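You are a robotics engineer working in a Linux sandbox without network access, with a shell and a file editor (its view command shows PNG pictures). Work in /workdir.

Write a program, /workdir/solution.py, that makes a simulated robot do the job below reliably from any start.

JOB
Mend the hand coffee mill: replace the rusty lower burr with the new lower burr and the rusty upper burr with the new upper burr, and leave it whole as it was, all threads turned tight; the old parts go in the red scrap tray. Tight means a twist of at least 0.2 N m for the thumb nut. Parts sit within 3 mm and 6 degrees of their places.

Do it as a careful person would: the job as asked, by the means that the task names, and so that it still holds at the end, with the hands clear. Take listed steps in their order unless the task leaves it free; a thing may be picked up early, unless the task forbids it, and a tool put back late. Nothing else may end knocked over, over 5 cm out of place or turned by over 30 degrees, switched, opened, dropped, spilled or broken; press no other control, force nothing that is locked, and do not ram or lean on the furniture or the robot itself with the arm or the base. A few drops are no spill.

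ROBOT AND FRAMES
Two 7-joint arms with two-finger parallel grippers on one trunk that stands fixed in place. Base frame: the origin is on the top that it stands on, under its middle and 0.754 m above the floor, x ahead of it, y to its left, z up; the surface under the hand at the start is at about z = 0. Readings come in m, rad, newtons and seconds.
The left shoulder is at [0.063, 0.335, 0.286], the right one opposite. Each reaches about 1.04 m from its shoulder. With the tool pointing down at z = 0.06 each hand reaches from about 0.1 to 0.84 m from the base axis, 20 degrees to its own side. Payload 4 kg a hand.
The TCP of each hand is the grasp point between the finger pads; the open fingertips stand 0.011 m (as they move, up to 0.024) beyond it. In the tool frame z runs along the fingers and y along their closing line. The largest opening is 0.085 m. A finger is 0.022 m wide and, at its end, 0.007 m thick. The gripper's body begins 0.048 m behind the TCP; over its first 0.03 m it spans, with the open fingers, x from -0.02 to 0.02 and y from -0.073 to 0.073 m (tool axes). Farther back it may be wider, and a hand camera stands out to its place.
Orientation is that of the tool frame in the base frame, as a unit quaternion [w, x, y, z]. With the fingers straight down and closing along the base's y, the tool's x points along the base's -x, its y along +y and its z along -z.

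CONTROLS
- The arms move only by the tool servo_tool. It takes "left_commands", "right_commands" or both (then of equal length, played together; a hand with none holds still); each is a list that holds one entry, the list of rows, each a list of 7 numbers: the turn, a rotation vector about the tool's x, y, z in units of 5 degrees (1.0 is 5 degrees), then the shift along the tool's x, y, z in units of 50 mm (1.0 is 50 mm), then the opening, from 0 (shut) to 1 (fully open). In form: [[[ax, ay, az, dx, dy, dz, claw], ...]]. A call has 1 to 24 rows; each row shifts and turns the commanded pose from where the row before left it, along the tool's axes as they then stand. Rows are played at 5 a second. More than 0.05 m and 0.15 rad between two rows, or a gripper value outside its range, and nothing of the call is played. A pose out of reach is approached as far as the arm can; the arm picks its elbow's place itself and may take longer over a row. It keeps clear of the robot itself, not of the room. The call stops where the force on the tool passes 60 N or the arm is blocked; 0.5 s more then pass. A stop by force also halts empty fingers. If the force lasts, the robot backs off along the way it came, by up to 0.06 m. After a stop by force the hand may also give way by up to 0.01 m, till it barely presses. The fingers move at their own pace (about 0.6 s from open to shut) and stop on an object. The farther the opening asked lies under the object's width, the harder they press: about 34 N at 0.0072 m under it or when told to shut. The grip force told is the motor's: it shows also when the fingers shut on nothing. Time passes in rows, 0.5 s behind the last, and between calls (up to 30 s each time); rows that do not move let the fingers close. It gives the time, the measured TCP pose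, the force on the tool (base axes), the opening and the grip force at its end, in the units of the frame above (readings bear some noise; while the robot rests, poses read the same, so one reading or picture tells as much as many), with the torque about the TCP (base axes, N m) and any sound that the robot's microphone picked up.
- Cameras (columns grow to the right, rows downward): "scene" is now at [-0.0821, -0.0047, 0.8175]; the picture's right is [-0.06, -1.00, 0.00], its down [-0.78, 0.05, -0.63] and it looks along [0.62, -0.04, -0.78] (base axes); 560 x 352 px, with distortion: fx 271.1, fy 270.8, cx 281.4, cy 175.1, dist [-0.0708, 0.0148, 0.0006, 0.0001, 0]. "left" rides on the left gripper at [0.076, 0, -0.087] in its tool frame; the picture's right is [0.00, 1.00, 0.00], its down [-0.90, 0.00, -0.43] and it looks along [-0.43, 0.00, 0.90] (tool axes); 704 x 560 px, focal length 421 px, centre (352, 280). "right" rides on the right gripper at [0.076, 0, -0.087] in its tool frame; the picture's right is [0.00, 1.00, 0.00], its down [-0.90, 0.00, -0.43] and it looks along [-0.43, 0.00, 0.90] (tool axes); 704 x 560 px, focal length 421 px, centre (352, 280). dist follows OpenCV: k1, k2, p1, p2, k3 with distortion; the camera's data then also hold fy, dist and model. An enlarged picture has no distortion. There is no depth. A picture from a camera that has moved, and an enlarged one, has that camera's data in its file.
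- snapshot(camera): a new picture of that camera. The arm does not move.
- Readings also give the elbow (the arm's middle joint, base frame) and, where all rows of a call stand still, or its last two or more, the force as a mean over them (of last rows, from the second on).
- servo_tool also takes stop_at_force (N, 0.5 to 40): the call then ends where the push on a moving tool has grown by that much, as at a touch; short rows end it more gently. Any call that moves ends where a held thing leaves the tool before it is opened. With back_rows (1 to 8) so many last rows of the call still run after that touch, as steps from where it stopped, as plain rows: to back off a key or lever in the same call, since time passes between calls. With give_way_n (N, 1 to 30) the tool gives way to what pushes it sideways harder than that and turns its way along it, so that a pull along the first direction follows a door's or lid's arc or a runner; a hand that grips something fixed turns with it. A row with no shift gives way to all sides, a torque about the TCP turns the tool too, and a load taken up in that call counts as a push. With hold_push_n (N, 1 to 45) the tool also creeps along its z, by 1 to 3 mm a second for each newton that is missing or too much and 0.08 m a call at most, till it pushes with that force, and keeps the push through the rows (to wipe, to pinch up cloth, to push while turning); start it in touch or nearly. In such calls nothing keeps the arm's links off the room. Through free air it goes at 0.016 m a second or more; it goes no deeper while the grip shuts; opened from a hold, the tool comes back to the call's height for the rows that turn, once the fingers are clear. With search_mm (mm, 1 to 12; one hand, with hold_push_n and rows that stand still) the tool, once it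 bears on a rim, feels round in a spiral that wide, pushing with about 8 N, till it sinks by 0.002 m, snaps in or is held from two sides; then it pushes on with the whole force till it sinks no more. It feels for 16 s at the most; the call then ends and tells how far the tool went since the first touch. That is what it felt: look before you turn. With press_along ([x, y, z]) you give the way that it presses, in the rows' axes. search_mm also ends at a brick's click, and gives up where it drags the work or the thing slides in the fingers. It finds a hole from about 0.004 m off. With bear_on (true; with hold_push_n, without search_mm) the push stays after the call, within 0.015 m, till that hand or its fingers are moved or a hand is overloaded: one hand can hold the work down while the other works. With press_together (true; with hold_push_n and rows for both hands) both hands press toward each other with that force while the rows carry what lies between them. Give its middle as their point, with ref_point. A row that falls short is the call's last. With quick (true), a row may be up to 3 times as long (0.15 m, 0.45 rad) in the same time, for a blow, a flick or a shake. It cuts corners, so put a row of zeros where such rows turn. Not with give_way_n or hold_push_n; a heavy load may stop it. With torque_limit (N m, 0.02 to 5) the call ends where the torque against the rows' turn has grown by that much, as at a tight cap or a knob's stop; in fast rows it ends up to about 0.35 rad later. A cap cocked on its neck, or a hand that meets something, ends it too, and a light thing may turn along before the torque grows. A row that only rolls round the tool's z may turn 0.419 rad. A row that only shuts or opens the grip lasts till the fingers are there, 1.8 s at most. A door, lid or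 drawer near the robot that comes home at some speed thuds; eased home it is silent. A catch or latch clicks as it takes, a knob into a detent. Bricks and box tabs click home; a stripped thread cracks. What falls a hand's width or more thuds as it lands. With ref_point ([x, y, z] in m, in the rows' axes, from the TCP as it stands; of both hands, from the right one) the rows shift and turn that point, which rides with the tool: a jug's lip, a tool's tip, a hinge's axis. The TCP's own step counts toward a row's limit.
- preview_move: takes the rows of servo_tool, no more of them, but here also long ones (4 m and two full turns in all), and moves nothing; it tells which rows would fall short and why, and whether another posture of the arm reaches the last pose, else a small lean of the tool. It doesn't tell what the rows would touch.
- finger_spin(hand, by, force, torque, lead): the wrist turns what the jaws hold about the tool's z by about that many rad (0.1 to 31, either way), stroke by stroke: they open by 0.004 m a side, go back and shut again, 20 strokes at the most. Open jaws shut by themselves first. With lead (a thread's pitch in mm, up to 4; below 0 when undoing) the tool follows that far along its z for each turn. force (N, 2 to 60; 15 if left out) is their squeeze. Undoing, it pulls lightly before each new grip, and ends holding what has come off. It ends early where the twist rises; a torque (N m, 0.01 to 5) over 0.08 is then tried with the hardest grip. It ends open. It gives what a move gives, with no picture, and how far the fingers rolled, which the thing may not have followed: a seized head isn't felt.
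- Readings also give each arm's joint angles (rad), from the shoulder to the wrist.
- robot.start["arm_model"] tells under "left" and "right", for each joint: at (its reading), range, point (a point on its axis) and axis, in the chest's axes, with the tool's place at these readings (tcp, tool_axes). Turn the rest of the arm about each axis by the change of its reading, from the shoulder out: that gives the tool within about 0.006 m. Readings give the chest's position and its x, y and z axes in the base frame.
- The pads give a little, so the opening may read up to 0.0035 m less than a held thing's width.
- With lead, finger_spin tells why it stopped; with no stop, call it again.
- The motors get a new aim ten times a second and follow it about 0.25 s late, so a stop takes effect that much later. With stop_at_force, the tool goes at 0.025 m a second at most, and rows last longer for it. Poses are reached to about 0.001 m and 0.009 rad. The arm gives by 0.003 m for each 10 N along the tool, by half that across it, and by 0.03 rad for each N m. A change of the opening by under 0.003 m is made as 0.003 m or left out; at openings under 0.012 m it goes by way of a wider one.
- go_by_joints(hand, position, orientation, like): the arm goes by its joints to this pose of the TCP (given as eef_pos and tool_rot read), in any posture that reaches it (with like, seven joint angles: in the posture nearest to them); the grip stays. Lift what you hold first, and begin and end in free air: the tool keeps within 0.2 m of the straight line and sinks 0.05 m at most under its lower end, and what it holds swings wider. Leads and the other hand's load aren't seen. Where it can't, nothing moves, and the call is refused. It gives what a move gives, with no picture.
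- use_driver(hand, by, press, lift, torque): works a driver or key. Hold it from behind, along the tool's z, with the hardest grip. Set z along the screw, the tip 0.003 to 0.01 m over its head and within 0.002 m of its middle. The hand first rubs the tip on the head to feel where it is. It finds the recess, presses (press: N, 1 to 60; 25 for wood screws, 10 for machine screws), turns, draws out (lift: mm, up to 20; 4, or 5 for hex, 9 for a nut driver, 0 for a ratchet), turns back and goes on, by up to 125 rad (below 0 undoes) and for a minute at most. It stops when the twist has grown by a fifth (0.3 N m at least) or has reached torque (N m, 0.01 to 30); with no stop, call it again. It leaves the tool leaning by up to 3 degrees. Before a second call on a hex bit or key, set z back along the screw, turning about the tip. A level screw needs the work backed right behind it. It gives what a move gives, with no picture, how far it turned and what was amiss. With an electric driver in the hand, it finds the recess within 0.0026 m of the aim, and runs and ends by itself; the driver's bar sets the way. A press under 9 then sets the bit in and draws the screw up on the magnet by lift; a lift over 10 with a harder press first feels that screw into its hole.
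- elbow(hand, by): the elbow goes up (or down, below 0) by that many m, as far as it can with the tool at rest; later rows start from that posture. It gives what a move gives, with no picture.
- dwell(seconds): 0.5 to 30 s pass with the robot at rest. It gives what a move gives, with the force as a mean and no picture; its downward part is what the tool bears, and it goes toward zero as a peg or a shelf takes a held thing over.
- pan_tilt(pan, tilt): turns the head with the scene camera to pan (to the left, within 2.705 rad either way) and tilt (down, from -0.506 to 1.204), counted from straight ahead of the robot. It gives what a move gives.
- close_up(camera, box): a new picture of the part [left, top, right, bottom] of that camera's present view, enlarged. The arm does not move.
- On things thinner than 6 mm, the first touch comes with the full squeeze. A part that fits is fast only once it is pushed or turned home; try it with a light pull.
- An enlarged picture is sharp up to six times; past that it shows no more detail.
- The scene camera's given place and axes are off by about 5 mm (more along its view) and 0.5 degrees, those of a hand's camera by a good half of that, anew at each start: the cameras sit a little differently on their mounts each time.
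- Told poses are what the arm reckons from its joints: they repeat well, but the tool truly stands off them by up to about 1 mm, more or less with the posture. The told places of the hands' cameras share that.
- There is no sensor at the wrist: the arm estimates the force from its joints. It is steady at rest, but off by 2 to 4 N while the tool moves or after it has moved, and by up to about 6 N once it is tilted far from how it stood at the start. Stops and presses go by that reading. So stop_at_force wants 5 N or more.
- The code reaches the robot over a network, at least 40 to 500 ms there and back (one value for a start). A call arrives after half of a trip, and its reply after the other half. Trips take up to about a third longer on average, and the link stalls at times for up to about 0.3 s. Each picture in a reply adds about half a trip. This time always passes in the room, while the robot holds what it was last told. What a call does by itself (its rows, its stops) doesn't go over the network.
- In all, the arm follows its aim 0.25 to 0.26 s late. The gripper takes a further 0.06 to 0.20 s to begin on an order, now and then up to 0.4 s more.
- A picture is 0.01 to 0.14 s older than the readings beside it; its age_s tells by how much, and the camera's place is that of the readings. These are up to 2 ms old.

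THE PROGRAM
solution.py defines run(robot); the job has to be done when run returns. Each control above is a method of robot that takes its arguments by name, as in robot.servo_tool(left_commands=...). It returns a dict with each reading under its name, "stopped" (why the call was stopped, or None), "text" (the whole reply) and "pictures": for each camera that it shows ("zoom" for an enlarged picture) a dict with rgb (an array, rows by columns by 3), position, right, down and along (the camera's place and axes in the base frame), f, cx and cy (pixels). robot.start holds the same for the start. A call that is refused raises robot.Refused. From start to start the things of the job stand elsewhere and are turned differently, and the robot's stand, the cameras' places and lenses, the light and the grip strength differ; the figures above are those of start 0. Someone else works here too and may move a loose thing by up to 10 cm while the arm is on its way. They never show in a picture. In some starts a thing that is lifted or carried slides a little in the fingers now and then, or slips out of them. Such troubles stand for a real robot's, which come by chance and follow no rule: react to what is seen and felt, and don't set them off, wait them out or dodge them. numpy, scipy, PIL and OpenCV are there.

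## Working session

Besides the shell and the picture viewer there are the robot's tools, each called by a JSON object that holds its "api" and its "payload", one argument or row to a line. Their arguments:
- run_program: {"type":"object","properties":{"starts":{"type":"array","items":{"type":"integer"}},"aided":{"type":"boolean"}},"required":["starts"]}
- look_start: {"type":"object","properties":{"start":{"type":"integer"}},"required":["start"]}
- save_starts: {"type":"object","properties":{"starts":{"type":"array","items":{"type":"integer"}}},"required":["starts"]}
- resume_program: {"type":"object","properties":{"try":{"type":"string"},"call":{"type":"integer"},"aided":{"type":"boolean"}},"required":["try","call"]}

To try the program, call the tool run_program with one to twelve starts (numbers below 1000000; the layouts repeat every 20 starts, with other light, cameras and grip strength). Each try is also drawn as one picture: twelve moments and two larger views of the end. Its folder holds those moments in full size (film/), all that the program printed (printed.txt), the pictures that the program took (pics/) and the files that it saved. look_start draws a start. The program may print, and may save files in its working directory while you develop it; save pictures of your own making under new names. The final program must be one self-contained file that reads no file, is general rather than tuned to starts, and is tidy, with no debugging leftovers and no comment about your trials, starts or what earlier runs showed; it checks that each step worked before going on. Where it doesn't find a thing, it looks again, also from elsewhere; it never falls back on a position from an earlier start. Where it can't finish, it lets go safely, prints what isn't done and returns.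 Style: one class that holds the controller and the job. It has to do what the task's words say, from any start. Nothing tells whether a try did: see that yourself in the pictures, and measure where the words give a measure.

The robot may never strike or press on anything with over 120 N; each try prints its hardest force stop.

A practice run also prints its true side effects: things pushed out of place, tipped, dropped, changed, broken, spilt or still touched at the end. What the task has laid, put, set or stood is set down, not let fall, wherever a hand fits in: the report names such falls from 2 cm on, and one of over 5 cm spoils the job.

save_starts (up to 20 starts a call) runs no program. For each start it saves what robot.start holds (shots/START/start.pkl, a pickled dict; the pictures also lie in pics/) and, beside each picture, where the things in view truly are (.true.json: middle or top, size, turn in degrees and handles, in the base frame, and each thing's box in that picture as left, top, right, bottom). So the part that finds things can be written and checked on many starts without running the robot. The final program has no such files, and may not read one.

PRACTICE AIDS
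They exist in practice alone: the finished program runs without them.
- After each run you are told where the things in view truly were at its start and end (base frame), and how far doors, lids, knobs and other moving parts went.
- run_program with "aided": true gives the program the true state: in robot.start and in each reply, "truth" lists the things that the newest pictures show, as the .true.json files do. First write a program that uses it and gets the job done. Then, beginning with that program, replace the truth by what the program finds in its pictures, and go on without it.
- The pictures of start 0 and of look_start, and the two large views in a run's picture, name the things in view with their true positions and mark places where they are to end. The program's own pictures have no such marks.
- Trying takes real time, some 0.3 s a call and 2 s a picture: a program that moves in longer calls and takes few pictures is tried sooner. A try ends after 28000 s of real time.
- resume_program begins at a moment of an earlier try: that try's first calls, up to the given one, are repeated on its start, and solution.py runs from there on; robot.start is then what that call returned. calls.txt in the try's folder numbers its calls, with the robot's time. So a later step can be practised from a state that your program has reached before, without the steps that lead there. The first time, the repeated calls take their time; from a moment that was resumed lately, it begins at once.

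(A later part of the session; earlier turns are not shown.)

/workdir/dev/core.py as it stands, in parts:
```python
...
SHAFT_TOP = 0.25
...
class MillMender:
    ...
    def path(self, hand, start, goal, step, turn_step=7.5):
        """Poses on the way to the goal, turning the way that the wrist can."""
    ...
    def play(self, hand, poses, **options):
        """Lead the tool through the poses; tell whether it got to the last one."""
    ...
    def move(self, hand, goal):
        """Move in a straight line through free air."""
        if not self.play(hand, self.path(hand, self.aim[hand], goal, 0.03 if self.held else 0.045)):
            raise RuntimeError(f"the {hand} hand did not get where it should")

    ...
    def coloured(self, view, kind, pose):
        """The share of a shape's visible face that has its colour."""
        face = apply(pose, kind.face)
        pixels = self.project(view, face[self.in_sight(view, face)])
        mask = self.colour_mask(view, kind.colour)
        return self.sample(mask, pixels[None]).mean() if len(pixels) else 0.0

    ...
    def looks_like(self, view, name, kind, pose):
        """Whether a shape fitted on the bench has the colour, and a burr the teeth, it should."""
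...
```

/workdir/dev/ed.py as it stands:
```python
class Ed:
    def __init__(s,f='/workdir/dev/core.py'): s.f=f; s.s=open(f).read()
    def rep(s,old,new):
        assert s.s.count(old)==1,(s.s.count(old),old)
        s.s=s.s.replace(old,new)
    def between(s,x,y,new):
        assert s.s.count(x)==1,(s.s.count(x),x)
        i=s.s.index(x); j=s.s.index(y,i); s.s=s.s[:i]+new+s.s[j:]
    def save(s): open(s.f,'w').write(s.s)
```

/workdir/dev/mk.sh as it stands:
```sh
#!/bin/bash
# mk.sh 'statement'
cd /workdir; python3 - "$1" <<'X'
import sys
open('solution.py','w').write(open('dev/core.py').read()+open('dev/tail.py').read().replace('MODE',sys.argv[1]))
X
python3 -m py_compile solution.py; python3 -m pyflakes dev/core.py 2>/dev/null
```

```bash
cd /workdir; sed -n 560,597p runs/018_start68/log.txt | sed -E 's/ rt[0-9]+//; s/ +/ /g; s/ el \[[^]]*\]//; s/ j \[[^]]*\]//' | cut -c1-230; sed -n 513,536p runs/018_start68/log.txt | grep -E "FIT|MISFIT|Mishap" | cut -c1-200 | sort -k6 -r | head -5;  grep -A12 -E "feel.*" runs/018_start61/log.txt | sed -n '1,0p'; sed -n 505,570p runs/018_start61/log.txt | sed -E 's/ rt[0-9]+//; s/ +/ /g; s/ el \[[^]]*\]//; s/ j \[[^]]*\]//' | grep -v "sup 0.[2-5]" | cut -c1-200
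```

```text
 [404] t1255.1 l grip.fingers [512.2 19.4 229.1] h-89.8 e [-0.4 -0.3 0.1] [-0.2 -0. 0.2] F [0.4, 0.0, -0.1] Tz 0.26 w 0.0044 
 [405] t1259.5 l lift.feel [512.1 19.9 323.5] h-89.8 e [-0.5 0.2 0.5] [-0.1 0.1 0.2] F [-0.1, 0.0, -3.7] Tz 0.08 w 0.0044 
 [406] t1261.0 l travel.move [512.8 20. 339.3] h-89.8 e [ 0.2 0.3 -0.4] [0. 0.2 0.2] F [-0.8, 0.3, -1.9] Tz 0.07 w 0.0044 
 [407] t1263.1 l travel.move [431.9 210.7 340. ] h-89.7 e [-0.3 1. -0.6] [0. 0.2 0.3] F [-0.3, 1.3, -2.3] Tz 0.19 w 0.0044 
 [408] t1263.9 l travel.move [432. 210.4 339.5] h-89.8 e [-0.2 0.7 -0.2] [-0.1 0.1 0.2] F [-0.6, 0.2, -1.8] Tz 0.2 w 0.0044 
 FIT [410] hopper sup 0.93 col 0.66 [474.7 210.5 274.6] lean 0.2 yaw -89.8 moved [-0. -0.2 0.3] TRUE [0.475, 0.21, 0.301] [0.274, 0.329] yaw 89.0 tilt 0
 [411] t1265.7 l travel.move [432.2 170.2 339.2] h-89.8 e [ 0.1 0.3 -0.8] [-0. 0.2 0.2] F [-0.2, 0.4, -1.2] Tz 0.17 w 0.0044 
 [412] t1267.9 l travel.move [432.5 170.4 126. ] h-89.7 e [ 0.4 0.5 -0.8] [-0.1 0.2 0.3] F [-0.3, -0.1, -1.7] Tz 0.25 w 0.0044 
 [413] t1271.4 l lower.feel [432. 170.2 77. ] h-89.8 e [-0.1 0.3 2.4] [-0.2 0.1 0.2] F [-0.3, 0.4, 0.6] Tz 0.13 w 0.0044 ["stopped in row 14 (left hand): the force on the tool changed by as much as was asked; the commanded pose no
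 [414] t1272.4 l let_go.fingers [432. 170.1 77. ] h-89.7 e [-0.1 0.2 0. ] [-0. 0.1 0.3] F [0.2, 0.5, 0.6] Tz 0.12 w 0.0159 
 [415] t1273.2 l set_down.move [432.4 170.7 116.7] h-89.7 e [ 0.3 0.8 -0.3] [-0.1 0. 0.3] F [0.0, 0.1, -1.8] Tz -0.01 w 0.0159 
 [416] t1274.0 l travel.move [432.2 171. 136.6] h-89.8 e [ 0.2 0.7 -0.4] [-0.1 -0.1 0.2] F [-1.0, -0.9, 0.0] Tz 0.06 w 0.0159 
 FIT [417] hopper sup 0.92 col 0.67 [475.2 170.5 12.2] lean 0.0 yaw -89.8 moved [0.4 0.2 0.2] TRUE [0.475, 0.17, 0.039] [0.012, 0.066] yaw 89.0 tilt 0
 [418] t1275.8 l travel.move [432.4 170.8 309.9] h-89.8 e [ 0.4 0.5 -0.1] [-0.1 -0.1 0.2] F [-0.3, 0.1, 0.3] Tz 0.07 w 0.0159 
 [422] t1285.5 l find.travel [512.6 148.5 309.5] h50.1 e [-0. -0.1 -0.5] [0.1 0. 0.1] F [1.1, 0.1, -0.3] Tz 0.13 w 0.0159 
 [423] t1286.9 l travel.move [512.7 148.4 137.6] h49.9 e [ 0.1 -0.2 -0. ] [ 0. 0.1 -0.1] F [1.4, -0.6, 0.8] Tz 0.1 w 0.0159 
 FIT [424] hopper sup 0.94 col 0.87 [474.4 170.1 11.7] lean 0.1 yaw -89.8 moved [-0.7 -0.3 -0.3] TRUE [0.475, 0.17, 0.039] [0.012, 0.066] yaw 89.0 tilt 0
 [425] t1288.6 l travel.move [512.5 148.6 309.7] h50.0 e [-0.1 0. -0.3] [ 0.1 -0.1 0. ] F [0.8, 0.9, -0.6] Tz 0.11 w 0.0159 
 [427] t1292.4 l close_in.travel [466.5 127.9 310. ] h-10.0 e [-0.5 -0. -0. ] [-0.3 0.1 0. ] F [0.3, 0.2, -0.8] Tz 0.05 w 0.0159 
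 [428] t1294.1 l travel.move [466.7 128.1 121.2] h-10.0 e [-0.3 0.2 -0.4] [-0.1 -0.1 0. ] F [-0.7, 0.0, -0.4] Tz 0.11 w 0.0159 
 [429] t1297.9 l close_in.feel [467.3 128.5 76.4] h-10.0 e [ 0.3 0.6 -0.2] [-0.1 -0.1 0. ] F [0.9, -0.4, 0.0] Tz 0.17 w 0.0159 
 [430] t1299.0 l grip.fingers [467.2 128.5 76.3] h-10.0 e [ 0.2 0.6 -0.3] [-0.1 -0.1 0. ] F [0.8, -0.4, 0.0] Tz 0.17 w 0.0 
ABUSE FAILED the fingers did not close on the hopper
STEP bring ('left', 'hopper', 'bench') call 430 cpu 450
 [431] t1300.0 l back_off.fingers [467.2 128.5 76.2] h-10.0 e [ 0.2 0.6 -0.4] [-0.1 -0.1 0. ] F [0.7, -0.4, 0.0] Tz 0.18 w 0.01 
 [432] t1302.1 l back_off.feel [467.2 128.2 116.8] h-10.0 e [0.2 0.3 0.2] [-0.1 -0.2 0. ] F [0.0, 0.2, -1.5] Tz 0.05 w 0.01 
 [433] t1304.0 l travel.move [466.7 128.2 310.4] h-10.0 e [-0.3 0.3 0.4] [-0.2 -0.2 0. ] F [-0.1, -0.2, -1.9] Tz 0.15 w 0.01 
 [435] t1310.8 l look_at.travel [475.3 198.2 408.2] h-90.1 e [-0. -0. -0.2] [-0.1 0.1 -0.1] F [2.1, -0.6, -0.3] Tz -0.08 w 0.01 
 [437] t1312.2 l look_at.travel [486.3 241.5 374.3] h-90.0 e [ 0.2 0.3 -0.1] [-0.2 0.1 -0. ] F [0.8, -0.6, -0.9] Tz 0.08 w 0.01 
 [439] t1314.8 l look_at.travel [485.9 421.6 310.3] h-90.2 e [-0.2 0.1 -0.5] [-0.3 -0.1 -0.2] F [1.9, -1.6, -1.8] Tz -0.14 w 0.01 
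LIES [438] hopper False 0 [474.4 170.1 11.7] lean 0.1 yaw -89.8 [(0.88, 0, 0), (0.42, 54, 84), (0.41, 180, 0)] cpu 7 TRUE [0.476, 0.258, 0.039] [0.012, 0.066] yaw 91.0 tilt 0
 [441] t1324.3 l look_at.travel [475.8 268.4 374.7] h-90.1 e [-0.1 -0.3 0.3] [ 0.1 0.2 -0.1] F [0.8, -0.1, -0.6] Tz 0.05 w 0.01 
 [443] t1326.8 l look_at.travel [475.9 449.1 310.1] h-89.9 e [ 0. 0.1 -0.7] [-0.2 -0.2 0.1] F [2.4, -2.5, -1.9] Tz -0.12 w 0.01 
LIES [442] hopper True 0 [476.2 256.4 11.5] lean 0.5 yaw -0.0 [(0.83, 0, 0), (0.33, 54, 90), (0.41, 180, 0)] cpu 9 TRUE [0.476, 0.258, 0.039] [0.012, 0.066] yaw 91.0 tilt 0
 [446] t1340.8 l find.travel [432.8 256.2 309.9] h-90.0 e [-0.4 -0.7 -0.1] [ 0.2 -0. -0. ] F [0.3, -0.2, -0.7] Tz 0.05 w 0.01 
 [447] t1342.1 l travel.move [432.9 256.8 136.4] h-90.0 e [-0.3 -0.1 -0. ] [ 0.3 0. -0. ] F [-0.6, -0.3, -0.6] Tz 0.16 w 0.0159 
 FIT [448] hopper sup 0.92 col 0.61 [475.8 257.9 11.9] lean 0.0 yaw -0.0 moved [-0.3 1.5 -0.1] TRUE [0.476, 0.258, 0.039] [0.012, 0.066] yaw 91.0 tilt 0
RECOVERED hopper True TRUE [0.476, 0.258, 0.039] [0.012, 0.066] yaw 91.0 tilt 0
 FIT [399] hopper sup 0.92 col 0.81 [555.3  19.8 164.2] lean 0.0 yaw -0.0 moved [ 0.2 -0.3  0.2] TRUE [0.555, 0.02, 0.191] [0.164, 0.218] yaw 89.0 tilt 0
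 FIT [399] hopper sup 0.45 col 0.73 [539.9  28.7 174.3] lean 20.6 yaw -1.7 moved [-6.2  1.   0.1] TRUE [0.555, 0.02, 0.191] [0.164, 0.218] yaw 89.0 tilt 0
 FIT [399] hopper sup 0.42 col 0.67 [536.9  23.9 174. ] lean 26.9 yaw -2.1 moved [-7.  -0.2 -0.3] TRUE [0.555, 0.02, 0.191] [0.164, 0.218] yaw 89.0 tilt 0
 FIT [399] hopper sup 0.43 col 0.66 [548.   36.  174.4] lean 19.3 yaw -0.5 moved [-1.2  5.7  0.2] TRUE [0.555, 0.02, 0.191] [0.164, 0.218] yaw 89.0 tilt 0
 FIT [399] hopper sup 0.41 col 0.66 [547.7   8.3 174. ] lean 24.1 yaw 1.6 moved [-1.5 -1.5 -0.2] TRUE [0.555, 0.02, 0.191] [0.164, 0.218] yaw 89.0 tilt 0
  [53] t122.8 rt164 r close_in.feel [555.1 -29.9 265.7] h70.0 e [0.3 0.1 0.2] [ 0.1 -0.1  0. ] F [-0.6, -0.7, -0.9] Tz 0.06 w 0.0415 j [ 0.6  0.7  0.2  1.  -0.1  1.5  0.8] el [ 27.7 -17.4  61.1] 
 MISFIT hopper 0.23 axis [554.7 -29.8 12. ] lean 0.0 yaw 0.1
 [387] t1201.5 l cock.fingers [511.5 -29.2 310.6] h-90.2 e [-0.4 0.6 0.6] [-0.2 0.1 -0.2] F [2.0, 1.2, -0.4] Tz 0.05 w 0.0043 
 [388] t1202.8 l cock.travel [523.6 -60.9 310.2] h-90.2 e [ 0.2 -0.2 0.2] [-0.1 0.1 -0.2] F [1.5, 0.7, -2.3] Tz 0.14 w 0.0043 
 [389] t1203.8 l travel.move [522.9 -60.7 255.4] h-90.2 e [-0.5 0. 1.4] [-0.2 0.1 -0.2] F [2.2, 3.8, 1.2] Tz 0.22 w 0.0043 
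 [390] t1205.3 l cock.feel [523.7 -60.8 242. ] h-90.2 e [ 0.3 -0.1 14. ] [-0.3 -0. -0.2] F [1.1, 0.0, 0.5] Tz 0.21 w 0.0 ["stopped in row 4 (left hand): the force on the tool changed by as much as was
STEP bring ('left', 'hopper', 'mill') call 390 cpu 438
 [391] t1208.3 l back_off.feel [523.3 -60.2 281.8] h-90.2 e [-0.1 0.5 -0.2] [-0.2 0.1 -0.2] F [1.1, 0.3, -1.5] Tz -0.06 w 0.004 
 [392] t1209.6 l travel.move [523.5 -60.9 309.4] h-90.1 e [ 0.1 -0.2 -0.6] [-0. -0. -0.1] F [2.1, 1.1, 1.0] Tz 0.06 w 0.0161 
 [393] t1210.8 l find.travel [512.1 -30.4 310.1] h-90.1 e [-0.2 -0.1 0.1] [-0. -0. -0.1] F [3.4, 1.3, -0.8] Tz 0.05 w 0.0161 
 FIT [394] hopper sup 0.89 col 0.87 [555.6 -30.5 164.2] lean 0.0 yaw -0.0 moved [ 0.5 -0.2 0.2] TRUE [0.556, -0.03, 0.191] [0.164, 0.218] yaw 89.0 tilt 0
 MISFIT hopper 0.38 axis [554.7 -29.8 12. ] lean 0.0 yaw 0.1
 [395] t1212.8 l travel.move [512.6 -30.7 295. ] h-90.1 e [-0.2 -0.2 -0. ] [-0. -0. -0.1] F [3.2, 1.0, -0.2] Tz 0.14 w 0.0161 
 [396] t1217.2 l close_in.feel [513. -30.6 228.8] h-90.1 e [ 0.2 -0.1 -0.2] [-0. 0.2 -0.1] F [-0.6, 0.3, -0.2] Tz 0.24 w 0.0161 
 [397] t1218.2 l grip.fingers [513.1 -30.5 228.9] h-90.1 e [ 0.3 -0. -0.1] [-0. -0. -0.1] F [-0.5, 0.5, 0.1] Tz 0.28 w 0.0043 
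 [398] t1222.6 l lift.feel [512.3 -31.1 322.8] h-90.1 e [-0.5 -0.6 -0.2] [-0. 0.2 -0.1] F [1.4, 1.4, -1.9] Tz -0.05 w 0.0043 
 [399] t1223.5 l travel.move [512.7 -30.9 340. ] h-90.2 e [-0.1 -0.4 -0.2] [-0. 0.2 -0.2] F [2.5, 0.6, -3.3] Tz 0.01 w 0.0043 
 [400] t1224.6 l travel.move [512.2 10.3 340.2] h-90.2 e [ 0.3 0.1 -0. ] [-0.1 0.1 -0.2] F [2.5, 1.6, -0.4] Tz 0.08 w 0.0043 
 FIT [401] housing sup 0.86 col 0.42 [555.4 -30.3 103.2] lean 0.1 yaw 0.0 moved [ 0.7 -0.5 -0.8] TRUE [0.555, -0.03, 0.139] [0.104, 0.174] yaw 90.0 tilt 0
 FIT [402] hopper sup 0.92 col 0.72 [554.1 9.7 274.6] lean 0.2 yaw -90.2 moved [-0.8 -0.4 -0.6] TRUE [0.554, 0.01, 0.302] [0.274, 0.329] yaw 89.0 tilt 0
 [403] t1226.2 l travel.move [512.5 -29.4 340. ] h-90.2 e [-0.4 -0. -0.6] [ 0.2 -0.1 -0.2] F [-0.2, 1.3, -1.2] Tz 0.08 w 0.0043 
 [404] t1227.0 l travel.move [512.4 -29.1 330.1] h-90.2 e [-0.5 0.3 0.7] [ 0.1 -0.1 -0.2] F [0.1, 0.7, -1.2] Tz 0.09 w 0.0043 
 [405] t1231.4 l thread_on.feel [513.1 -29.8 242.3] h-90.2 e [ 0.2 -0.4 -0.3] [ 0.2 -0.1 -0.2] F [2.2, 0.5, -1.5] Tz 0.23 w 0.0043 
 [406] t1232.3 l thread_on.move [513. -29.8 241.1] h-90.2 e [ 0.3 -0.8 -0.5] [ 0.2 -0.1 -0.2] F [1.6, 0.1, -0.7] Tz 0.24 w 0.0043 
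 [407] t1234.9 l lower.feel [512.6 -29.7 228.8] h-90.2 e [-0.1 -0.7 1.9] [ 0.1 -0.3 -0.2] F [1.3, 1.2, 3.9] Tz 0.27 w 0.0043 
 [408] t1236.5 l let_go.fingers [512.6 -29.7 228.7] h-90.1 e [-0.1 -0.7 1.8] [ 0.2 -0.2 -0.1] F [2.1, 0.5, 0.9] Tz 0.25 w 0.0161 
 [409] t1237.7 l travel.move [511.5 -30.4 310.3] h-90.1 e [-0.4 -0.6 0.3] [-0.1 -0.4 -0.1] F [0.9, 1.0, 0.9] Tz -0.02 w 0.0161 
 FIT [410] hopper sup 0.89 col 0.90 [555.4 -29.9 164. ] lean 0.0 yaw -90.2 moved [ 0.7 -0.1 0. ] TRUE [0.556, -0.03, 0.191] [0.164, 0.218] yaw 89.0 tilt 0
 MISFIT hopper 0.24 axis [554.7 -29.8 12. ] lean 0.0 yaw 0.1
RECOVERED hopper True TRUE [0.556, -0.03, 0.191] [0.164, 0.218] yaw 89.0 tilt 0
```

```bash
cd /workdir/dev; cp core.py core_018.py; python3 - <<'X'
from ed import Ed
e=Ed()
e.rep('''    def move(self, hand, goal):
        """Move in a straight line through free air."""
        if not self.play(hand, self.path(hand, self.aim[hand], goal, 0.03 if self.held else 0.045)):
''','''    def move(self, hand, goal, wary=False):
        """Move in a straight line through free air; if wary, slowly and only up to a touch."""
        step, options = 0.03 if self.held else 0.045, {}
        if wary:
            step, options = 0.01, {"stop_at_force": 12}
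        if not self.play(hand, self.path(hand, self.aim[hand], goal, step), **options):
''')
e.rep('''            self.move(hand, goal)

    def safe_height''','''            self.move(hand, goal, wary=self.upset and goal[2, 3] < SHAFT_TOP)

    def safe_height''')
e.rep('''        lowest = self.safe_height() if self.upset or self.place[name] == "mill" else 0
''','''        lowest = self.safe_height() if self.place[name] == "mill" else 0
''')
e.rep('''    def looks_like(self, view, name, kind, pose):
''','''    def looks_like(self, view, name, kind, pose, share=0.35):
''')
e.rep('''        return self.coloured(view, kind, pose) > 0.35
''','''        return self.coloured(view, kind, pose) > share
''')
e.rep('''        if support < 0.45 or (place == "bench" and not self.looks_like(view, name, kind, pose)):
            return False
''','''        share = 0.1 if support > 0.6 else 0.3
        if support < 0.45 or (
                place == "bench" and not self.looks_like(view, name, kind, pose, share)):
            return False
''')
e.save()
X
cd /workdir; dev/mk.sh 'm.mend()'
```

```text
(no output)
```

{"api": "run_program", "payload": {
  "starts": [55,58,63,64,65,66,67,69,71,72,73,76],
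  "aided": true
}}

```text
start 55: the program ran to its end; ended at 877 s after 378 calls; force stops 0; side effects: none; picture: runs/019_start55/film.png
truly, at the start (base frame, m): new lower burr middle [0.659, -0.202, 0.016], turned -142.0 degrees; new upper burr middle [0.595, -0.3, 0.023], turned 90.0 degrees; burr housing middle [0.555, -0.03, 0.139], turned 90.0 degrees; bean hopper middle [0.555, -0.03, 0.191], turned 90.0 degrees; mill crank middle [0.555, 0.014, 0.246], turned 90.0 degrees; thumb nut middle [0.555, -0.03, 0.247], turned 90.0 degrees; rusty upper burr middle [0.555, -0.03, 0.14], turned 90.0 degrees; mill scrap top [0.595, 0.225, 0.016], turned 90.0 degrees; coffee mill leaflet middle [0.225, -0.03, 0.133], turned 90.0 degrees
truly, at the end (base frame, m): burr housing middle [0.554, -0.031, 0.139], turned 91.0 degrees; bean hopper middle [0.554, -0.031, 0.191], turned 90.0 degrees; mill crank middle [0.555, 0.013, 0.246], turned 90.0 degrees; thumb nut middle [0.555, -0.03, 0.247], turned 72.0 degrees; rusty lower burr middle [0.595, 0.257, 0.023], turned 90.0 degrees; rusty upper burr middle [0.595, 0.19, 0.027], turned 90.0 degrees; mill scrap top [0.595, 0.225, 0.016], turned 90.0 degrees; red scrap tray middle [0.595, 0.225, 0.025], turned 90.0 degrees; icing tip middle [0.18, -0.33, 0.019], turned 99.0 degrees
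Mishap: something is in the way of the housing.
LIES [165] housing True 0 [474.1 249.8  12.1] lean 0.2 yaw 0.0 [(0.63, 0, 0), (0.31, 90, 179), (0.52, 180, 0)] cpu 6 TRUE [0.474, 0.249, 0.047] [0.012, 0.082] yaw 92.0 tilt 0
TWIST 0.3 True ['fingers rolled: 0.017', 'stopped: the twist at the wrist rose to the torque asked for'] gap 0.13 [75.0, 90.0]
TWIST 0.4 True ['fingers rolled: 0.035', 'stopped: the twist at the wrist rose to the torque asked for'] gap 0.13 [72.0, 90.0]
The mill is mended.

start 58: the program ran to its end; ended at 484 s after 200 calls; force stops 0; side effects: none; picture: runs/019_start58/film.png
truly, at the start (base frame, m): new lower burr middle [0.512, -0.332, 0.015], turned 160.0 degrees; new upper burr middle [0.545, -0.25, 0.023], turned 90.0 degrees; burr housing middle [0.505, 0.02, 0.139], turned 90.0 degrees; bean hopper middle [0.505, 0.02, 0.191], turned 90.0 degrees; mill crank middle [0.505, 0.064, 0.246], turned 90.0 degrees; thumb nut middle [0.505, 0.02, 0.247], turned 90.0 degrees; rusty upper burr middle [0.505, 0.02, 0.14], turned 90.0 degrees; mill scrap top [0.545, 0.275, 0.016], turned 90.0 degrees; coffee mill leaflet middle [0.175, 0.02, 0.133], turned 90.0 degrees
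truly, at the end (base frame, m): new lower burr middle [0.512, -0.332, 0.015], turned 160.0 degrees; new upper burr middle [0.545, -0.25, 0.023], turned 90.0 degrees; burr housing middle [0.504, 0.02, 0.139], turned 90.0 degrees; bean hopper middle [0.504, 0.02, 0.191], turned 90.0 degrees; mill crank middle [0.503, 0.065, 0.244], turned 92.0 degrees; thumb nut middle [0.492, 0.015, 0.19], turned 113.0 degrees; rusty upper burr middle [0.505, 0.02, 0.14], turned 90.0 degrees; mill scrap top [0.545, 0.275, 0.016], turned 90.0 degrees; red scrap tray middle [0.545, 0.275, 0.025], turned 90.0 degrees
Mishap: the thumb nut slipped out of the fingers.
LIES [86] thumb nut False 0 [467.1  -2.5  12. ] lean 0.0 yaw 161.1 [(0.67, 90, -22)] cpu 1 TRUE [0.492, 0.015, 0.19] [0.173, 0.207] yaw 113.0 tilt 90
LIES [90] thumb nut True 90 [245.2 153.1  13.7] lean 0.9 yaw -14.4 [(0.53, 90, -163), (0.34, 180, 0), (0.44, 0, 0)] cpu 3 TRUE [0.492, 0.015, 0.19] [0.173, 0.207] yaw 113.0 tilt 90
Mishap: it found no way there; nothing moved.
LIES [99] thumb nut True 90 [246.7 146.2  10.8] lean 2.0 yaw -179.3 [(0.6, 90, -179), (0.34, 180, 0), (0.44, 0, 0)] cpu 3 TRUE [0.492, 0.015, 0.19] [0.173, 0.207] yaw 113.0 tilt 90
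Mishap: the right hand did not get where it should.
LIES [115] thumb nut True 90 [254.9 146.6   6.6] lean 3.2 yaw -174.0 [(0.61, 90, -174), (0.38, 180, 0), (0.49, 0, 0)] cpu 3 TRUE [0.492, 0.015, 0.19] [0.173, 0.207] yaw 113.0 tilt 90
Mishap: the right hand did not get where it should.
LIES [132] thumb nut True 90 [257.6 144.3   5.9] lean 7.5 yaw -169.1 [(0.52, 90, -169), (0.33, 180, 0), (0.45, 0, 0)] cpu 2 TRUE [0.492, 0.015, 0.19] [0.173, 0.207] yaw 113.0 tilt 90
Mishap: the right hand did not get where it should.
LIES [148] thumb nut True 90 [260.3 140.5   1.9] lean 19.6 yaw -2.0 [(0.58, 90, -2), (0.38, 180, 0), (0.43, 0, 0)] cpu 2 TRUE [0.492, 0.015, 0.19] [0.173, 0.207] yaw 113.0 tilt 90
Mishap: the fingers met something above the thumb nut.
LIES [162] thumb nut True 90 [245.3 163.4   2.7] lean 1.9 yaw -134.5 [(0.51, 90, -135), (0.36, 180, 0), (0.44, 0, 0)] cpu 2 TRUE [0.492, 0.015, 0.19] [0.173, 0.207] yaw 113.0 tilt 90
Mishap: the right hand did not get where it should.
Mishap: it found no way there; nothing moved.
Mishap: it found no way there; nothing moved.
Mishap: it found no way there; nothing moved.
ring the rusty lower burr to the tray; bring the new lower burr to the mill; bring the new upper burr to the mill; bring the housing to the mill; bring the hopper to the mill; bring the crank to the mill; bring the thumb nut to the mill; tighten the thumb nut.

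start 63: the program ran to its end; ended at 783 s after 367 calls; force stops 0; side effects: none; picture: runs/019_start63/film.png
truly, at the start (base frame, m): new lower burr middle [0.518, -0.26, 0.019], turned -31.0 degrees; new upper burr middle [0.595, -0.3, 0.023], turned 90.0 degrees; burr housing middle [0.555, -0.03, 0.139], turned 90.0 degrees; bean hopper middle [0.555, -0.03, 0.191], turned 90.0 degrees; mill crank middle [0.555, 0.014, 0.246], turned 90.0 degrees; thumb nut middle [0.555, -0.03, 0.247], turned 90.0 degrees; mill scrap top [0.595, 0.225, 0.016], turned 90.0 degrees; coffee mill leaflet middle [0.225, -0.03, 0.133], turned 90.0 degrees; coffee mill base middle [0.558, -0.03, 0.131], turned 90.0 degrees
truly, at the end (base frame, m): new lower burr middle [0.555, -0.029, 0.123], turned -81.0 degrees; new upper burr middle [0.556, -0.029, 0.14], turned 90.0 degrees; burr housing middle [0.555, -0.03, 0.139], turned 90.0 degrees; bean hopper middle [0.556, -0.03, 0.191], turned 91.0 degrees; mill crank middle [0.555, 0.014, 0.246], turned 90.0 degrees; thumb nut middle [0.555, -0.03, 0.247], turned 72.0 degrees; rusty lower burr middle [0.594, 0.259, 0.023], turned 90.0 degrees; rusty upper burr middle [0.594, 0.191, 0.027], turned 90.0 degrees; mill scrap top [0.594, 0.227, 0.016], turned 90.0 degrees; red scrap tray middle [0.594, 0.227, 0.025], turned 90.0 degrees; icing tip middle [0.18, -0.33, 0.019], turned 99.0 degrees
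TWIST 0.3 True ['fingers rolled: 0.017', 'stopped: the twist at the wrist rose to the torque asked for'] gap 0.12 [74.0, 90.0]
TWIST 0.4 True ['fingers rolled: 0.017', 'stopped: the twist at the wrist rose to the torque asked for'] gap 0.12 [72.0, 90.0]
The mill is mended.

start 64: the program ran to its end; ended at 970 s after 378 calls; force stops 0; side effects: none; picture: runs/019_start64/film.png
truly, at the start (base frame, m): new lower burr middle [0.46, -0.247, 0.019], turned -100.0 degrees; new upper burr middle [0.545, -0.25, 0.023], turned 90.0 degrees; burr housing middle [0.505, 0.02, 0.139], turned 90.0 degrees; bean hopper middle [0.505, 0.02, 0.191], turned 90.0 degrees; mill crank middle [0.505, 0.064, 0.246], turned 90.0 degrees; thumb nut middle [0.505, 0.02, 0.247], turned 90.0 degrees; rusty upper burr middle [0.505, 0.02, 0.14], turned 90.0 degrees; mill scrap top [0.545, 0.275, 0.016], turned 90.0 degrees; coffee mill base middle [0.508, 0.02, 0.131], turned 90.0 degrees; red scrap tray middle [0.545, 0.275, 0.025], turned 90.0 degrees; coffee mill leaflet middle [0.175, 0.02, 0.133], turned 90.0 degrees; oak work board middle [0.48, 0.02, 0.006], turned 90.0 degrees
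truly, at the end (base frame, m): new lower burr middle [0.504, 0.02, 0.123], turned 40.0 degrees; new upper burr middle [0.505, 0.02, 0.14], turned 90.0 degrees; burr housing middle [0.506, 0.019, 0.139], turned 90.0 degrees; bean hopper middle [0.506, 0.02, 0.191], turned 92.0 degrees; mill crank middle [0.503, 0.063, 0.246], turned 92.0 degrees; thumb nut middle [0.505, 0.02, 0.247], turned 69.0 degrees; rusty lower burr middle [0.542, 0.308, 0.023], turned 90.0 degrees; rusty upper burr middle [0.543, 0.241, 0.027], turned 90.0 degrees; mill scrap top [0.543, 0.275, 0.016], turned 90.0 degrees; red scrap tray middle [0.543, 0.275, 0.025], turned 90.0 degrees
TWIST 0.3 False ['fingers rolled: 1.501'] gap 3.92 [-6.0, 92.0]
TWIST 0.3 True ['fingers rolled: 0.017', 'stopped: the twist at the wrist rose to the torque asked for'] gap 0.37 [70.0, 92.0]
TWIST 0.4 False ['fingers rolled: 1.501'] gap 0.37 [68.0, 92.0]
TWIST 0.3 True ['fingers rolled: 0.0', 'stopped: the twist at the wrist rose to the torque asked for'] gap 0.36 [69.0, 92.0]
TWIST 0.4 True ['fingers rolled: 0.017', 'stopped: the twist at the wrist rose to the torque asked for'] gap 0.36 [69.0, 92.0]
The mill is mended.

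start 65: the program ran to its end; ended at 956 s after 398 calls; force stops 0; side effects: none; picture: runs/019_start65/film.png
truly, at the start (base frame, m): new lower burr middle [0.564, -0.226, 0.019], turned 166.0 degrees; new upper burr middle [0.595, -0.3, 0.023], turned 90.0 degrees; burr housing middle [0.555, -0.03, 0.139], turned 90.0 degrees; bean hopper middle [0.555, -0.03, 0.191], turned 90.0 degrees; mill crank middle [0.555, 0.014, 0.246], turned 90.0 degrees; thumb nut middle [0.555, -0.03, 0.247], turned 90.0 degrees; mill scrap top [0.595, 0.225, 0.016], turned 90.0 degrees; coffee mill leaflet middle [0.225, -0.03, 0.133], turned 90.0 degrees
truly, at the end (base frame, m): new upper burr middle [0.555, -0.03, 0.14], turned 91.0 degrees; burr housing middle [0.556, -0.031, 0.139], turned 90.0 degrees; bean hopper middle [0.556, -0.032, 0.191], turned 91.0 degrees; mill crank middle [0.555, 0.013, 0.246], turned 89.0 degrees; thumb nut middle [0.555, -0.03, 0.247], turned 72.0 degrees; rusty lower burr middle [0.593, 0.259, 0.023], turned 91.0 degrees; rusty upper burr middle [0.594, 0.189, 0.027], turned 90.0 degrees; mill scrap top [0.594, 0.226, 0.016], turned 90.0 degrees; red scrap tray middle [0.594, 0.226, 0.025], turned 90.0 degrees; icing tip middle [0.18, -0.33, 0.019], turned 99.0 degrees
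Mishap: the new upper burr slipped out of the fingers.
LIES [235] new upper burr True 0 [ 596.7 -302.4   11.5] lean 0.1 yaw 0.0 [(0.36, 90, -97), (0.6, 0, 0), (0.65, 180, 0)] cpu 5 TRUE [0.595, -0.3, 0.023] [0.012, 0.034] yaw 91.0 tilt 0
Mishap: the fingers did not close on the hopper.
LIES [292] hopper False 0 [475.6 120.9  11.8] lean 0.0 yaw -90.0 [(0.42, 54, 86), (0.74, 0, 0), (0.43, 180, 0)] cpu 6 TRUE [0.469, 0.206, 0.039] [0.012, 0.066] yaw 91.0 tilt 0
LIES [296] hopper True 0 [468.7 206.1  12.8] lean 0.1 yaw -0.0 [(0.39, 54, 91), (0.82, 0, 0), (0.42, 180, 0)] cpu 6 TRUE [0.469, 0.206, 0.039] [0.012, 0.066] yaw 91.0 tilt 0
TWIST 0.3 True ['fingers rolled: 0.017', 'stopped: the twist at the wrist rose to the torque asked for'] gap 0.14 [75.0, 89.0]
TWIST 0.4 True ['fingers rolled: 0.017', 'stopped: the twist at the wrist rose to the torque asked for'] gap 0.14 [72.0, 89.0]
The mill is mended.

start 66: the program ran to its end; ended at 797 s after 362 calls; force stops 0; side effects: none; picture: runs/019_start66/film.png
truly, at the start (base frame, m): new lower burr middle [0.518, -0.262, 0.019], turned -162.0 degrees; new upper burr middle [0.595, -0.3, 0.023], turned 90.0 degrees; burr housing middle [0.555, -0.03, 0.139], turned 90.0 degrees; bean hopper middle [0.555, -0.03, 0.191], turned 90.0 degrees; mill crank middle [0.555, 0.014, 0.246], turned 90.0 degrees; thumb nut middle [0.555, -0.03, 0.247], turned 90.0 degrees; mill scrap top [0.595, 0.225, 0.016], turned 90.0 degrees; coffee mill leaflet middle [0.225, -0.03, 0.133], turned 90.0 degrees; coffee mill base middle [0.558, -0.03, 0.131], turned 90.0 degrees
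truly, at the end (base frame, m): new lower burr middle [0.555, -0.03, 0.123], turned 133.0 degrees; new upper burr middle [0.555, -0.029, 0.14], turned 91.0 degrees; burr housing middle [0.554, -0.03, 0.139], turned 89.0 degrees; bean hopper middle [0.554, -0.029, 0.191], turned 91.0 degrees; mill crank middle [0.554, 0.014, 0.246], turned 90.0 degrees; thumb nut middle [0.555, -0.03, 0.247], turned 75.0 degrees; rusty lower burr middle [0.592, 0.258, 0.023], turned 90.0 degrees; rusty upper burr middle [0.593, 0.191, 0.027], turned 90.0 degrees; mill scrap top [0.593, 0.226, 0.016], turned 90.0 degrees; red scrap tray middle [0.593, 0.226, 0.025], turned 90.0 degrees; icing tip middle [0.18, -0.33, 0.019], turned 99.0 degrees
TWIST 0.3 True ['fingers rolled: 0.017', 'stopped: the twist at the wrist rose to the torque asked for'] gap 0.16 [78.0, 90.0]
TWIST 0.4 True ['fingers rolled: 0.017', 'stopped: the twist at the wrist rose to the torque asked for'] gap 0.16 [75.0, 90.0]
The mill is mended.

start 67: the program ran to its end; ended at 811 s after 391 calls; force stops 0; side effects: none; picture: runs/019_start67/film.png
truly, at the start (base frame, m): new lower burr middle [0.511, -0.263, 0.019], turned 19.0 degrees; new upper burr middle [0.595, -0.3, 0.023], turned 90.0 degrees; burr housing middle [0.555, -0.03, 0.139], turned 90.0 degrees; bean hopper middle [0.555, -0.03, 0.191], turned 90.0 degrees; mill crank middle [0.555, 0.014, 0.246], turned 90.0 degrees; thumb nut middle [0.555, -0.03, 0.247], turned 90.0 degrees; mill scrap top [0.595, 0.225, 0.016], turned 90.0 degrees; coffee mill leaflet middle [0.225, -0.03, 0.133], turned 90.0 degrees; coffee mill base middle [0.558, -0.03, 0.131], turned 90.0 degrees; oak work board middle [0.53, -0.03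, 0.006], turned 90.0 degrees; icing tip middle [0.18, -0.33, 0.019], turned 99.0 degrees; red scrap tray middle [0.595, 0.225, 0.025], turned 90.0 degrees
truly, at the end (base frame, m): new lower burr middle [0.555, -0.03, 0.123], turned -26.0 degrees; burr housing middle [0.556, -0.031, 0.139], turned 88.0 degrees; bean hopper middle [0.557, -0.031, 0.191], turned 91.0 degrees; mill crank middle [0.558, 0.013, 0.246], turned 86.0 degrees; thumb nut middle [0.555, -0.03, 0.247], turned 70.0 degrees; rusty lower burr middle [0.596, 0.257, 0.023], turned 91.0 degrees; rusty upper burr middle [0.596, 0.188, 0.027], turned 90.0 degrees; mill scrap top [0.595, 0.226, 0.016], turned 90.0 degrees; red scrap tray middle [0.595, 0.226, 0.025], turned 90.0 degrees; icing tip middle [0.18, -0.33, 0.019], turned 99.0 degrees
Mishap: the housing has shifted in the fingers.
LIES [269] housing True 0 [477.  249.1  12.2] lean 0.0 yaw 0.0 [(0.32, 180, 0), (0.3, 90, -1), (0.7, 0, 0)] cpu 6 TRUE [0.477, 0.251, 0.047] [0.012, 0.082] yaw 88.0 tilt 0
TWIST 0.3 True ['fingers rolled: 0.017', 'stopped: the twist at the wrist rose to the torque asked for'] gap 0.11 [71.0, 86.0]
TWIST 0.4 True ['fingers rolled: 0.017', 'stopped: the twist at the wrist rose to the torque asked for'] gap 0.11 [70.0, 86.0]
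The mill is mended.

start 69: the program ran to its end; ended at 992 s after 477 calls; force stops 0; side effects: none; picture: runs/019_start69/film.png
truly, at the start (base frame, m): new lower burr middle [0.618, -0.226, 0.019], turned -94.0 degrees; new upper burr middle [0.595, -0.3, 0.023], turned 90.0 degrees; burr housing middle [0.555, -0.03, 0.139], turned 90.0 degrees; bean hopper middle [0.555, -0.03, 0.191], turned 90.0 degrees; mill crank middle [0.555, 0.014, 0.246], turned 90.0 degrees; thumb nut middle [0.555, -0.03, 0.247], turned 90.0 degrees; mill scrap top [0.595, 0.225, 0.016], turned 90.0 degrees; coffee mill leaflet middle [0.225, -0.03, 0.133], turned 90.0 degrees; coffee mill base middle [0.558, -0.03, 0.131], turned 90.0 degrees
truly, at the end (base frame, m): new upper burr middle [0.556, -0.03, 0.14], turned 87.0 degrees; burr housing middle [0.557, -0.031, 0.139], turned 90.0 degrees; bean hopper middle [0.558, -0.031, 0.191], turned -15.0 degrees; mill crank middle [0.556, 0.013, 0.246], turned 88.0 degrees; thumb nut middle [0.555, -0.03, 0.247], turned 71.0 degrees; rusty lower burr middle [0.6, 0.256, 0.023], turned 90.0 degrees; rusty upper burr middle [0.599, 0.188, 0.027], turned 90.0 degrees; mill scrap top [0.599, 0.225, 0.016], turned 90.0 degrees; red scrap tray middle [0.599, 0.225, 0.025], turned 90.0 degrees; icing tip middle [0.18, -0.33, 0.019], turned 99.0 degrees
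Mishap: something is in the way of the rusty upper burr.
LIES [187] rusty upper burr True 0 [620.   97.   12.6] lean 1.1 yaw -0.0 [(0.87, 0, 0), (0.58, 90, 90), (0.81, 180, 0)] cpu 5 TRUE [0.617, 0.099, 0.023] [0.012, 0.034] yaw 90.0 tilt 0
Mishap: the new upper burr slipped out of the fingers.
LIES [269] new upper burr True 0 [ 596.8 -305.6   12.5] lean 0.9 yaw 0.0 [(0.27, 90, -40), (0.6, 180, 0), (0.55, 0, 0)] cpu 5 TRUE [0.594, -0.304, 0.023] [0.012, 0.034] yaw 86.0 tilt 0
Mishap: the hopper slipped out of the fingers.
LIES [330] hopper True 54 [457.  118.1  12.5] lean 1.4 yaw -0.2 [(0.67, 54, 2), (0.29, 180, 0), (0.3, 0, 0)] cpu 7 TRUE [0.446, 0.12, 0.043] [-0.009, 0.096] yaw 89.0 tilt 53
Mishap: the fingers met something above the hopper.
LIES [345] hopper True 54 [456.8 117.   12.4] lean 2.3 yaw -1.8 [(0.71, 54, 0), (0.29, 180, 0), (0.29, 0, 0)] cpu 6 TRUE [0.446, 0.12, 0.043] [-0.009, 0.096] yaw 89.0 tilt 53
LIES [372] hopper True 0 [482.8 117.8  12.8] lean 0.7 yaw -0.0 [(0.35, 54, 82), (0.86, 0, 0), (0.43, 180, 0)] cpu 6 TRUE [0.48, 0.119, 0.039] [0.012, 0.066] yaw 14.0 tilt 0
TWIST 0.3 True ['fingers rolled: 0.017', 'stopped: the twist at the wrist rose to the torque asked for'] gap 0.12 [76.0, 88.0]
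TWIST 0.4 True ['fingers rolled: 0.017', 'stopped: the twist at the wrist rose to the torque asked for'] gap 0.12 [71.0, 88.0]
The mill is mended.

start 71: the program ran to its end; ended at 827 s after 395 calls; force stops 0; side effects: none; picture: runs/019_start71/film.png
truly, at the start (base frame, m): new lower burr middle [0.66, -0.156, 0.015], turned -21.0 degrees; new upper burr middle [0.595, -0.3, 0.023], turned 90.0 degrees; burr housing middle [0.555, -0.03, 0.139], turned 90.0 degrees; bean hopper middle [0.555, -0.03, 0.191], turned 90.0 degrees; mill crank middle [0.555, 0.014, 0.246], turned 90.0 degrees; thumb nut middle [0.555, -0.03, 0.247], turned 90.0 degrees; mill scrap top [0.595, 0.225, 0.016], turned 90.0 degrees; coffee mill leaflet middle [0.225, -0.03, 0.133], turned 90.0 degrees; coffee mill base middle [0.558, -0.03, 0.131], turned 90.0 degrees; oak work board middle [0.53, -0.03, 0.006], turned 90.0 degrees
truly, at the end (base frame, m): new lower burr middle [0.556, -0.03, 0.123], turned -10.0 degrees; new upper burr middle [0.556, -0.03, 0.14], turned 90.0 degrees; burr housing middle [0.555, -0.031, 0.139], turned 90.0 degrees; bean hopper middle [0.555, -0.031, 0.191], turned 91.0 degrees; mill crank middle [0.555, 0.013, 0.246], turned 90.0 degrees; thumb nut middle [0.555, -0.03, 0.247], turned 77.0 degrees; rusty lower burr middle [0.593, 0.256, 0.023], turned 91.0 degrees; rusty upper burr middle [0.593, 0.189, 0.027], turned 91.0 degrees; mill scrap top [0.593, 0.225, 0.016], turned 90.0 degrees; red scrap tray middle [0.593, 0.225, 0.025], turned 90.0 degrees; icing tip middle [0.18, -0.33, 0.019], turned 99.0 degrees
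Mishap: the housing slipped out of the fingers.
LIES [257] housing True 0 [474.  250.8  12.9] lean 0.3 yaw 0.0 [(0.53, 0, 0), (0.49, 90, -91), (0.43, 180, 0)] cpu 5 TRUE [0.474, 0.251, 0.047] [0.012, 0.082] yaw 89.0 tilt 0
Mishap: the crank slipped out of the fingers.
LIES [321] crank True 0 [ 473.3 -313.    12.2] lean 1.9 yaw -93.4 [(0.59, 0, -93), (0.47, 80, 159), (0.44, 160, 87)] cpu 7 TRUE [0.477, -0.269, 0.033] [0.009, 0.057] yaw 86.0 tilt 2
TWIST 0.3 True ['fingers rolled: 0.017', 'stopped: the twist at the wrist rose to the torque asked for'] gap 0.16 [80.0, 90.0]
TWIST 0.4 True ['fingers rolled: 0.017', 'stopped: the twist at the wrist rose to the torque asked for'] gap 0.16 [77.0, 90.0]
The mill is mended.

start 72: the program ran to its end; ended at 915 s after 407 calls; force stops 0; side effects: none; picture: runs/019_start72/film.png
truly, at the start (base frame, m): new lower burr middle [0.622, -0.18, 0.013], turned 97.0 degrees; new upper burr middle [0.545, -0.25, 0.023], turned 90.0 degrees; burr housing middle [0.505, 0.02, 0.139], turned 90.0 degrees; bean hopper middle [0.505, 0.02, 0.191], turned 90.0 degrees; mill crank middle [0.505, 0.064, 0.246], turned 90.0 degrees; thumb nut middle [0.505, 0.02, 0.247], turned 90.0 degrees; rusty upper burr middle [0.505, 0.02, 0.14], turned 90.0 degrees; mill scrap top [0.545, 0.275, 0.016], turned 90.0 degrees; coffee mill leaflet middle [0.175, 0.02, 0.133], turned 90.0 degrees; coffee mill base middle [0.508, 0.02, 0.131], turned 90.0 degrees; oak work board middle [0.48, 0.02, 0.006], turned 90.0 degrees
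truly, at the end (base frame, m): new lower burr middle [0.505, 0.019, 0.123], turned 106.0 degrees; new upper burr middle [0.505, 0.021, 0.14], turned 99.0 degrees; burr housing middle [0.505, 0.02, 0.139], turned 89.0 degrees; bean hopper middle [0.505, 0.02, 0.191], turned 89.0 degrees; mill crank middle [0.505, 0.063, 0.246], turned 90.0 degrees; thumb nut middle [0.505, 0.02, 0.247], turned 72.0 degrees; rusty lower burr middle [0.543, 0.308, 0.023], turned 90.0 degrees; rusty upper burr middle [0.543, 0.243, 0.027], turned 90.0 degrees; mill scrap top [0.543, 0.276, 0.016], turned 90.0 degrees; red scrap tray middle [0.543, 0.276, 0.025], turned 90.0 degrees
Mishap: something is in the way of the crank.
LIES [119] crank True 0 [ 424.9 -259.8    7.8] lean 1.1 yaw -89.7 [(0.49, 0, -90), (0.36, 80, -180), (0.38, 160, 90)] cpu 6 TRUE [0.425, -0.217, 0.033] [0.009, 0.057] yaw 90.0 tilt 2
Mishap: the new upper burr slipped out of the fingers.
LIES [264] new upper burr True 0 [ 543.3 -250.6   12.6] lean 0.4 yaw -0.0 [(0.65, 0, 0), (0.32, 90, 166), (0.7, 180, 0)] cpu 5 TRUE [0.545, -0.25, 0.023] [0.012, 0.034] yaw 97.0 tilt 0
TWIST 0.3 True ['fingers rolled: 0.017', 'stopped: the twist at the wrist rose to the torque asked for'] gap 0.11 [72.0, 90.0]
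TWIST 0.4 True ['fingers rolled: 0.017', 'stopped: the twist at the wrist rose to the torque asked for'] gap 0.11 [72.0, 90.0]
The mill is mended.

start 73: the program ran to its end; ended at 805 s after 387 calls; force stops 0; side effects: none; picture: runs/019_start73/film.png
truly, at the start (base frame, m): new lower burr middle [0.542, -0.219, 0.019], turned 175.0 degrees; new upper burr middle [0.595, -0.3, 0.023], turned 90.0 degrees; burr housing middle [0.555, -0.03, 0.139], turned 90.0 degrees; bean hopper middle [0.555, -0.03, 0.191], turned 90.0 degrees; mill crank middle [0.555, 0.014, 0.246], turned 90.0 degrees; thumb nut middle [0.555, -0.03, 0.247], turned 90.0 degrees; mill scrap top [0.595, 0.225, 0.016], turned 90.0 degrees; coffee mill leaflet middle [0.225, -0.03, 0.133], turned 90.0 degrees; coffee mill base middle [0.558, -0.03, 0.131], turned 90.0 degrees; icing tip middle [0.18, -0.33, 0.019], turned 99.0 degrees; oak work board middle [0.53, -0.03, 0.006], turned 90.0 degrees
truly, at the end (base frame, m): new lower burr middle [0.555, -0.029, 0.123], turned 155.0 degrees; new upper burr middle [0.555, -0.029, 0.14], turned 91.0 degrees; burr housing middle [0.557, -0.03, 0.139], turned 90.0 degrees; bean hopper middle [0.557, -0.03, 0.191], turned 91.0 degrees; mill crank middle [0.554, 0.014, 0.246], turned 91.0 degrees; thumb nut middle [0.555, -0.03, 0.247], turned 53.0 degrees; rusty lower burr middle [0.594, 0.258, 0.023], turned 90.0 degrees; rusty upper burr middle [0.594, 0.19, 0.027], turned 90.0 degrees; mill scrap top [0.594, 0.226, 0.016], turned 90.0 degrees; red scrap tray middle [0.594, 0.226, 0.025], turned 90.0 degrees; icing tip middle [0.18, -0.33, 0.019], turned 99.0 degrees
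Mishap: the thumb nut slipped out of the fingers.
Mishap: the thumb nut slipped out of the fingers.
TWIST 0.3 True ['fingers rolled: 0.0', 'stopped: the twist at the wrist rose to the torque asked for'] gap 0.15 [55.0, 91.0]
TWIST 0.4 True ['fingers rolled: 0.017', 'stopped: the twist at the wrist rose to the torque asked for'] gap 0.15 [53.0, 91.0]
The mill is mended.

start 76: the program ran to its end; ended at 913 s after 395 calls; force stops 0; side effects: none; picture: runs/019_start76/film.png
truly, at the start (base frame, m): new lower burr middle [0.57, -0.336, 0.014], turned -54.0 degrees; new upper burr middle [0.545, -0.25, 0.023], turned 90.0 degrees; burr housing middle [0.505, 0.02, 0.139], turned 90.0 degrees; bean hopper middle [0.505, 0.02, 0.191], turned 90.0 degrees; mill crank middle [0.505, 0.064, 0.246], turned 90.0 degrees; thumb nut middle [0.505, 0.02, 0.247], turned 90.0 degrees; rusty upper burr middle [0.505, 0.02, 0.14], turned 90.0 degrees; mill scrap top [0.545, 0.275, 0.016], turned 90.0 degrees; coffee mill leaflet middle [0.175, 0.02, 0.133], turned 90.0 degrees; coffee mill base middle [0.508, 0.02, 0.131], turned 90.0 degrees
truly, at the end (base frame, m): new upper burr middle [0.506, 0.019, 0.14], turned 97.0 degrees; burr housing middle [0.506, 0.019, 0.139], turned 89.0 degrees; bean hopper middle [0.506, 0.019, 0.191], turned 90.0 degrees; mill crank middle [0.506, 0.063, 0.246], turned 89.0 degrees; thumb nut middle [0.505, 0.02, 0.247], turned 76.0 degrees; rusty lower burr middle [0.547, 0.308, 0.023], turned 91.0 degrees; rusty upper burr middle [0.548, 0.24, 0.027], turned 91.0 degrees; mill scrap top [0.546, 0.275, 0.016], turned 91.0 degrees; red scrap tray middle [0.546, 0.275, 0.025], turned 91.0 degrees
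Mishap: the new upper burr slipped out of the fingers.
LIES [241] new upper burr True 0 [ 543.3 -252.    11.1] lean 0.0 yaw 0.0 [(0.36, 90, -59), (0.72, 180, 0), (0.69, 0, 0)] cpu 5 TRUE [0.544, -0.251, 0.023] [0.012, 0.034] yaw 94.0 tilt 0
Mishap: the hopper slipped out of the fingers.
LIES [299] hopper True 0 [412.7 167.2  11.2] lean 0.4 yaw -0.0 [(0.46, 180, 0), (0.33, 54, 88), (0.69, 0, 0)] cpu 8 TRUE [0.411, 0.168, 0.039] [0.012, 0.066] yaw 91.0 tilt 0
TWIST 0.3 False ['fingers rolled: 1.501'] gap 3.01 [96.0, 90.0]
TWIST 0.3 True ['fingers rolled: 0.017', 'stopped: the twist at the wrist rose to the torque asked for'] gap 0.47 [79.0, 89.0]
TWIST 0.4 True ['fingers rolled: 0.017', 'stopped: the twist at the wrist rose to the torque asked for'] gap 0.47 [76.0, 89.0]
The mill is mended.
```

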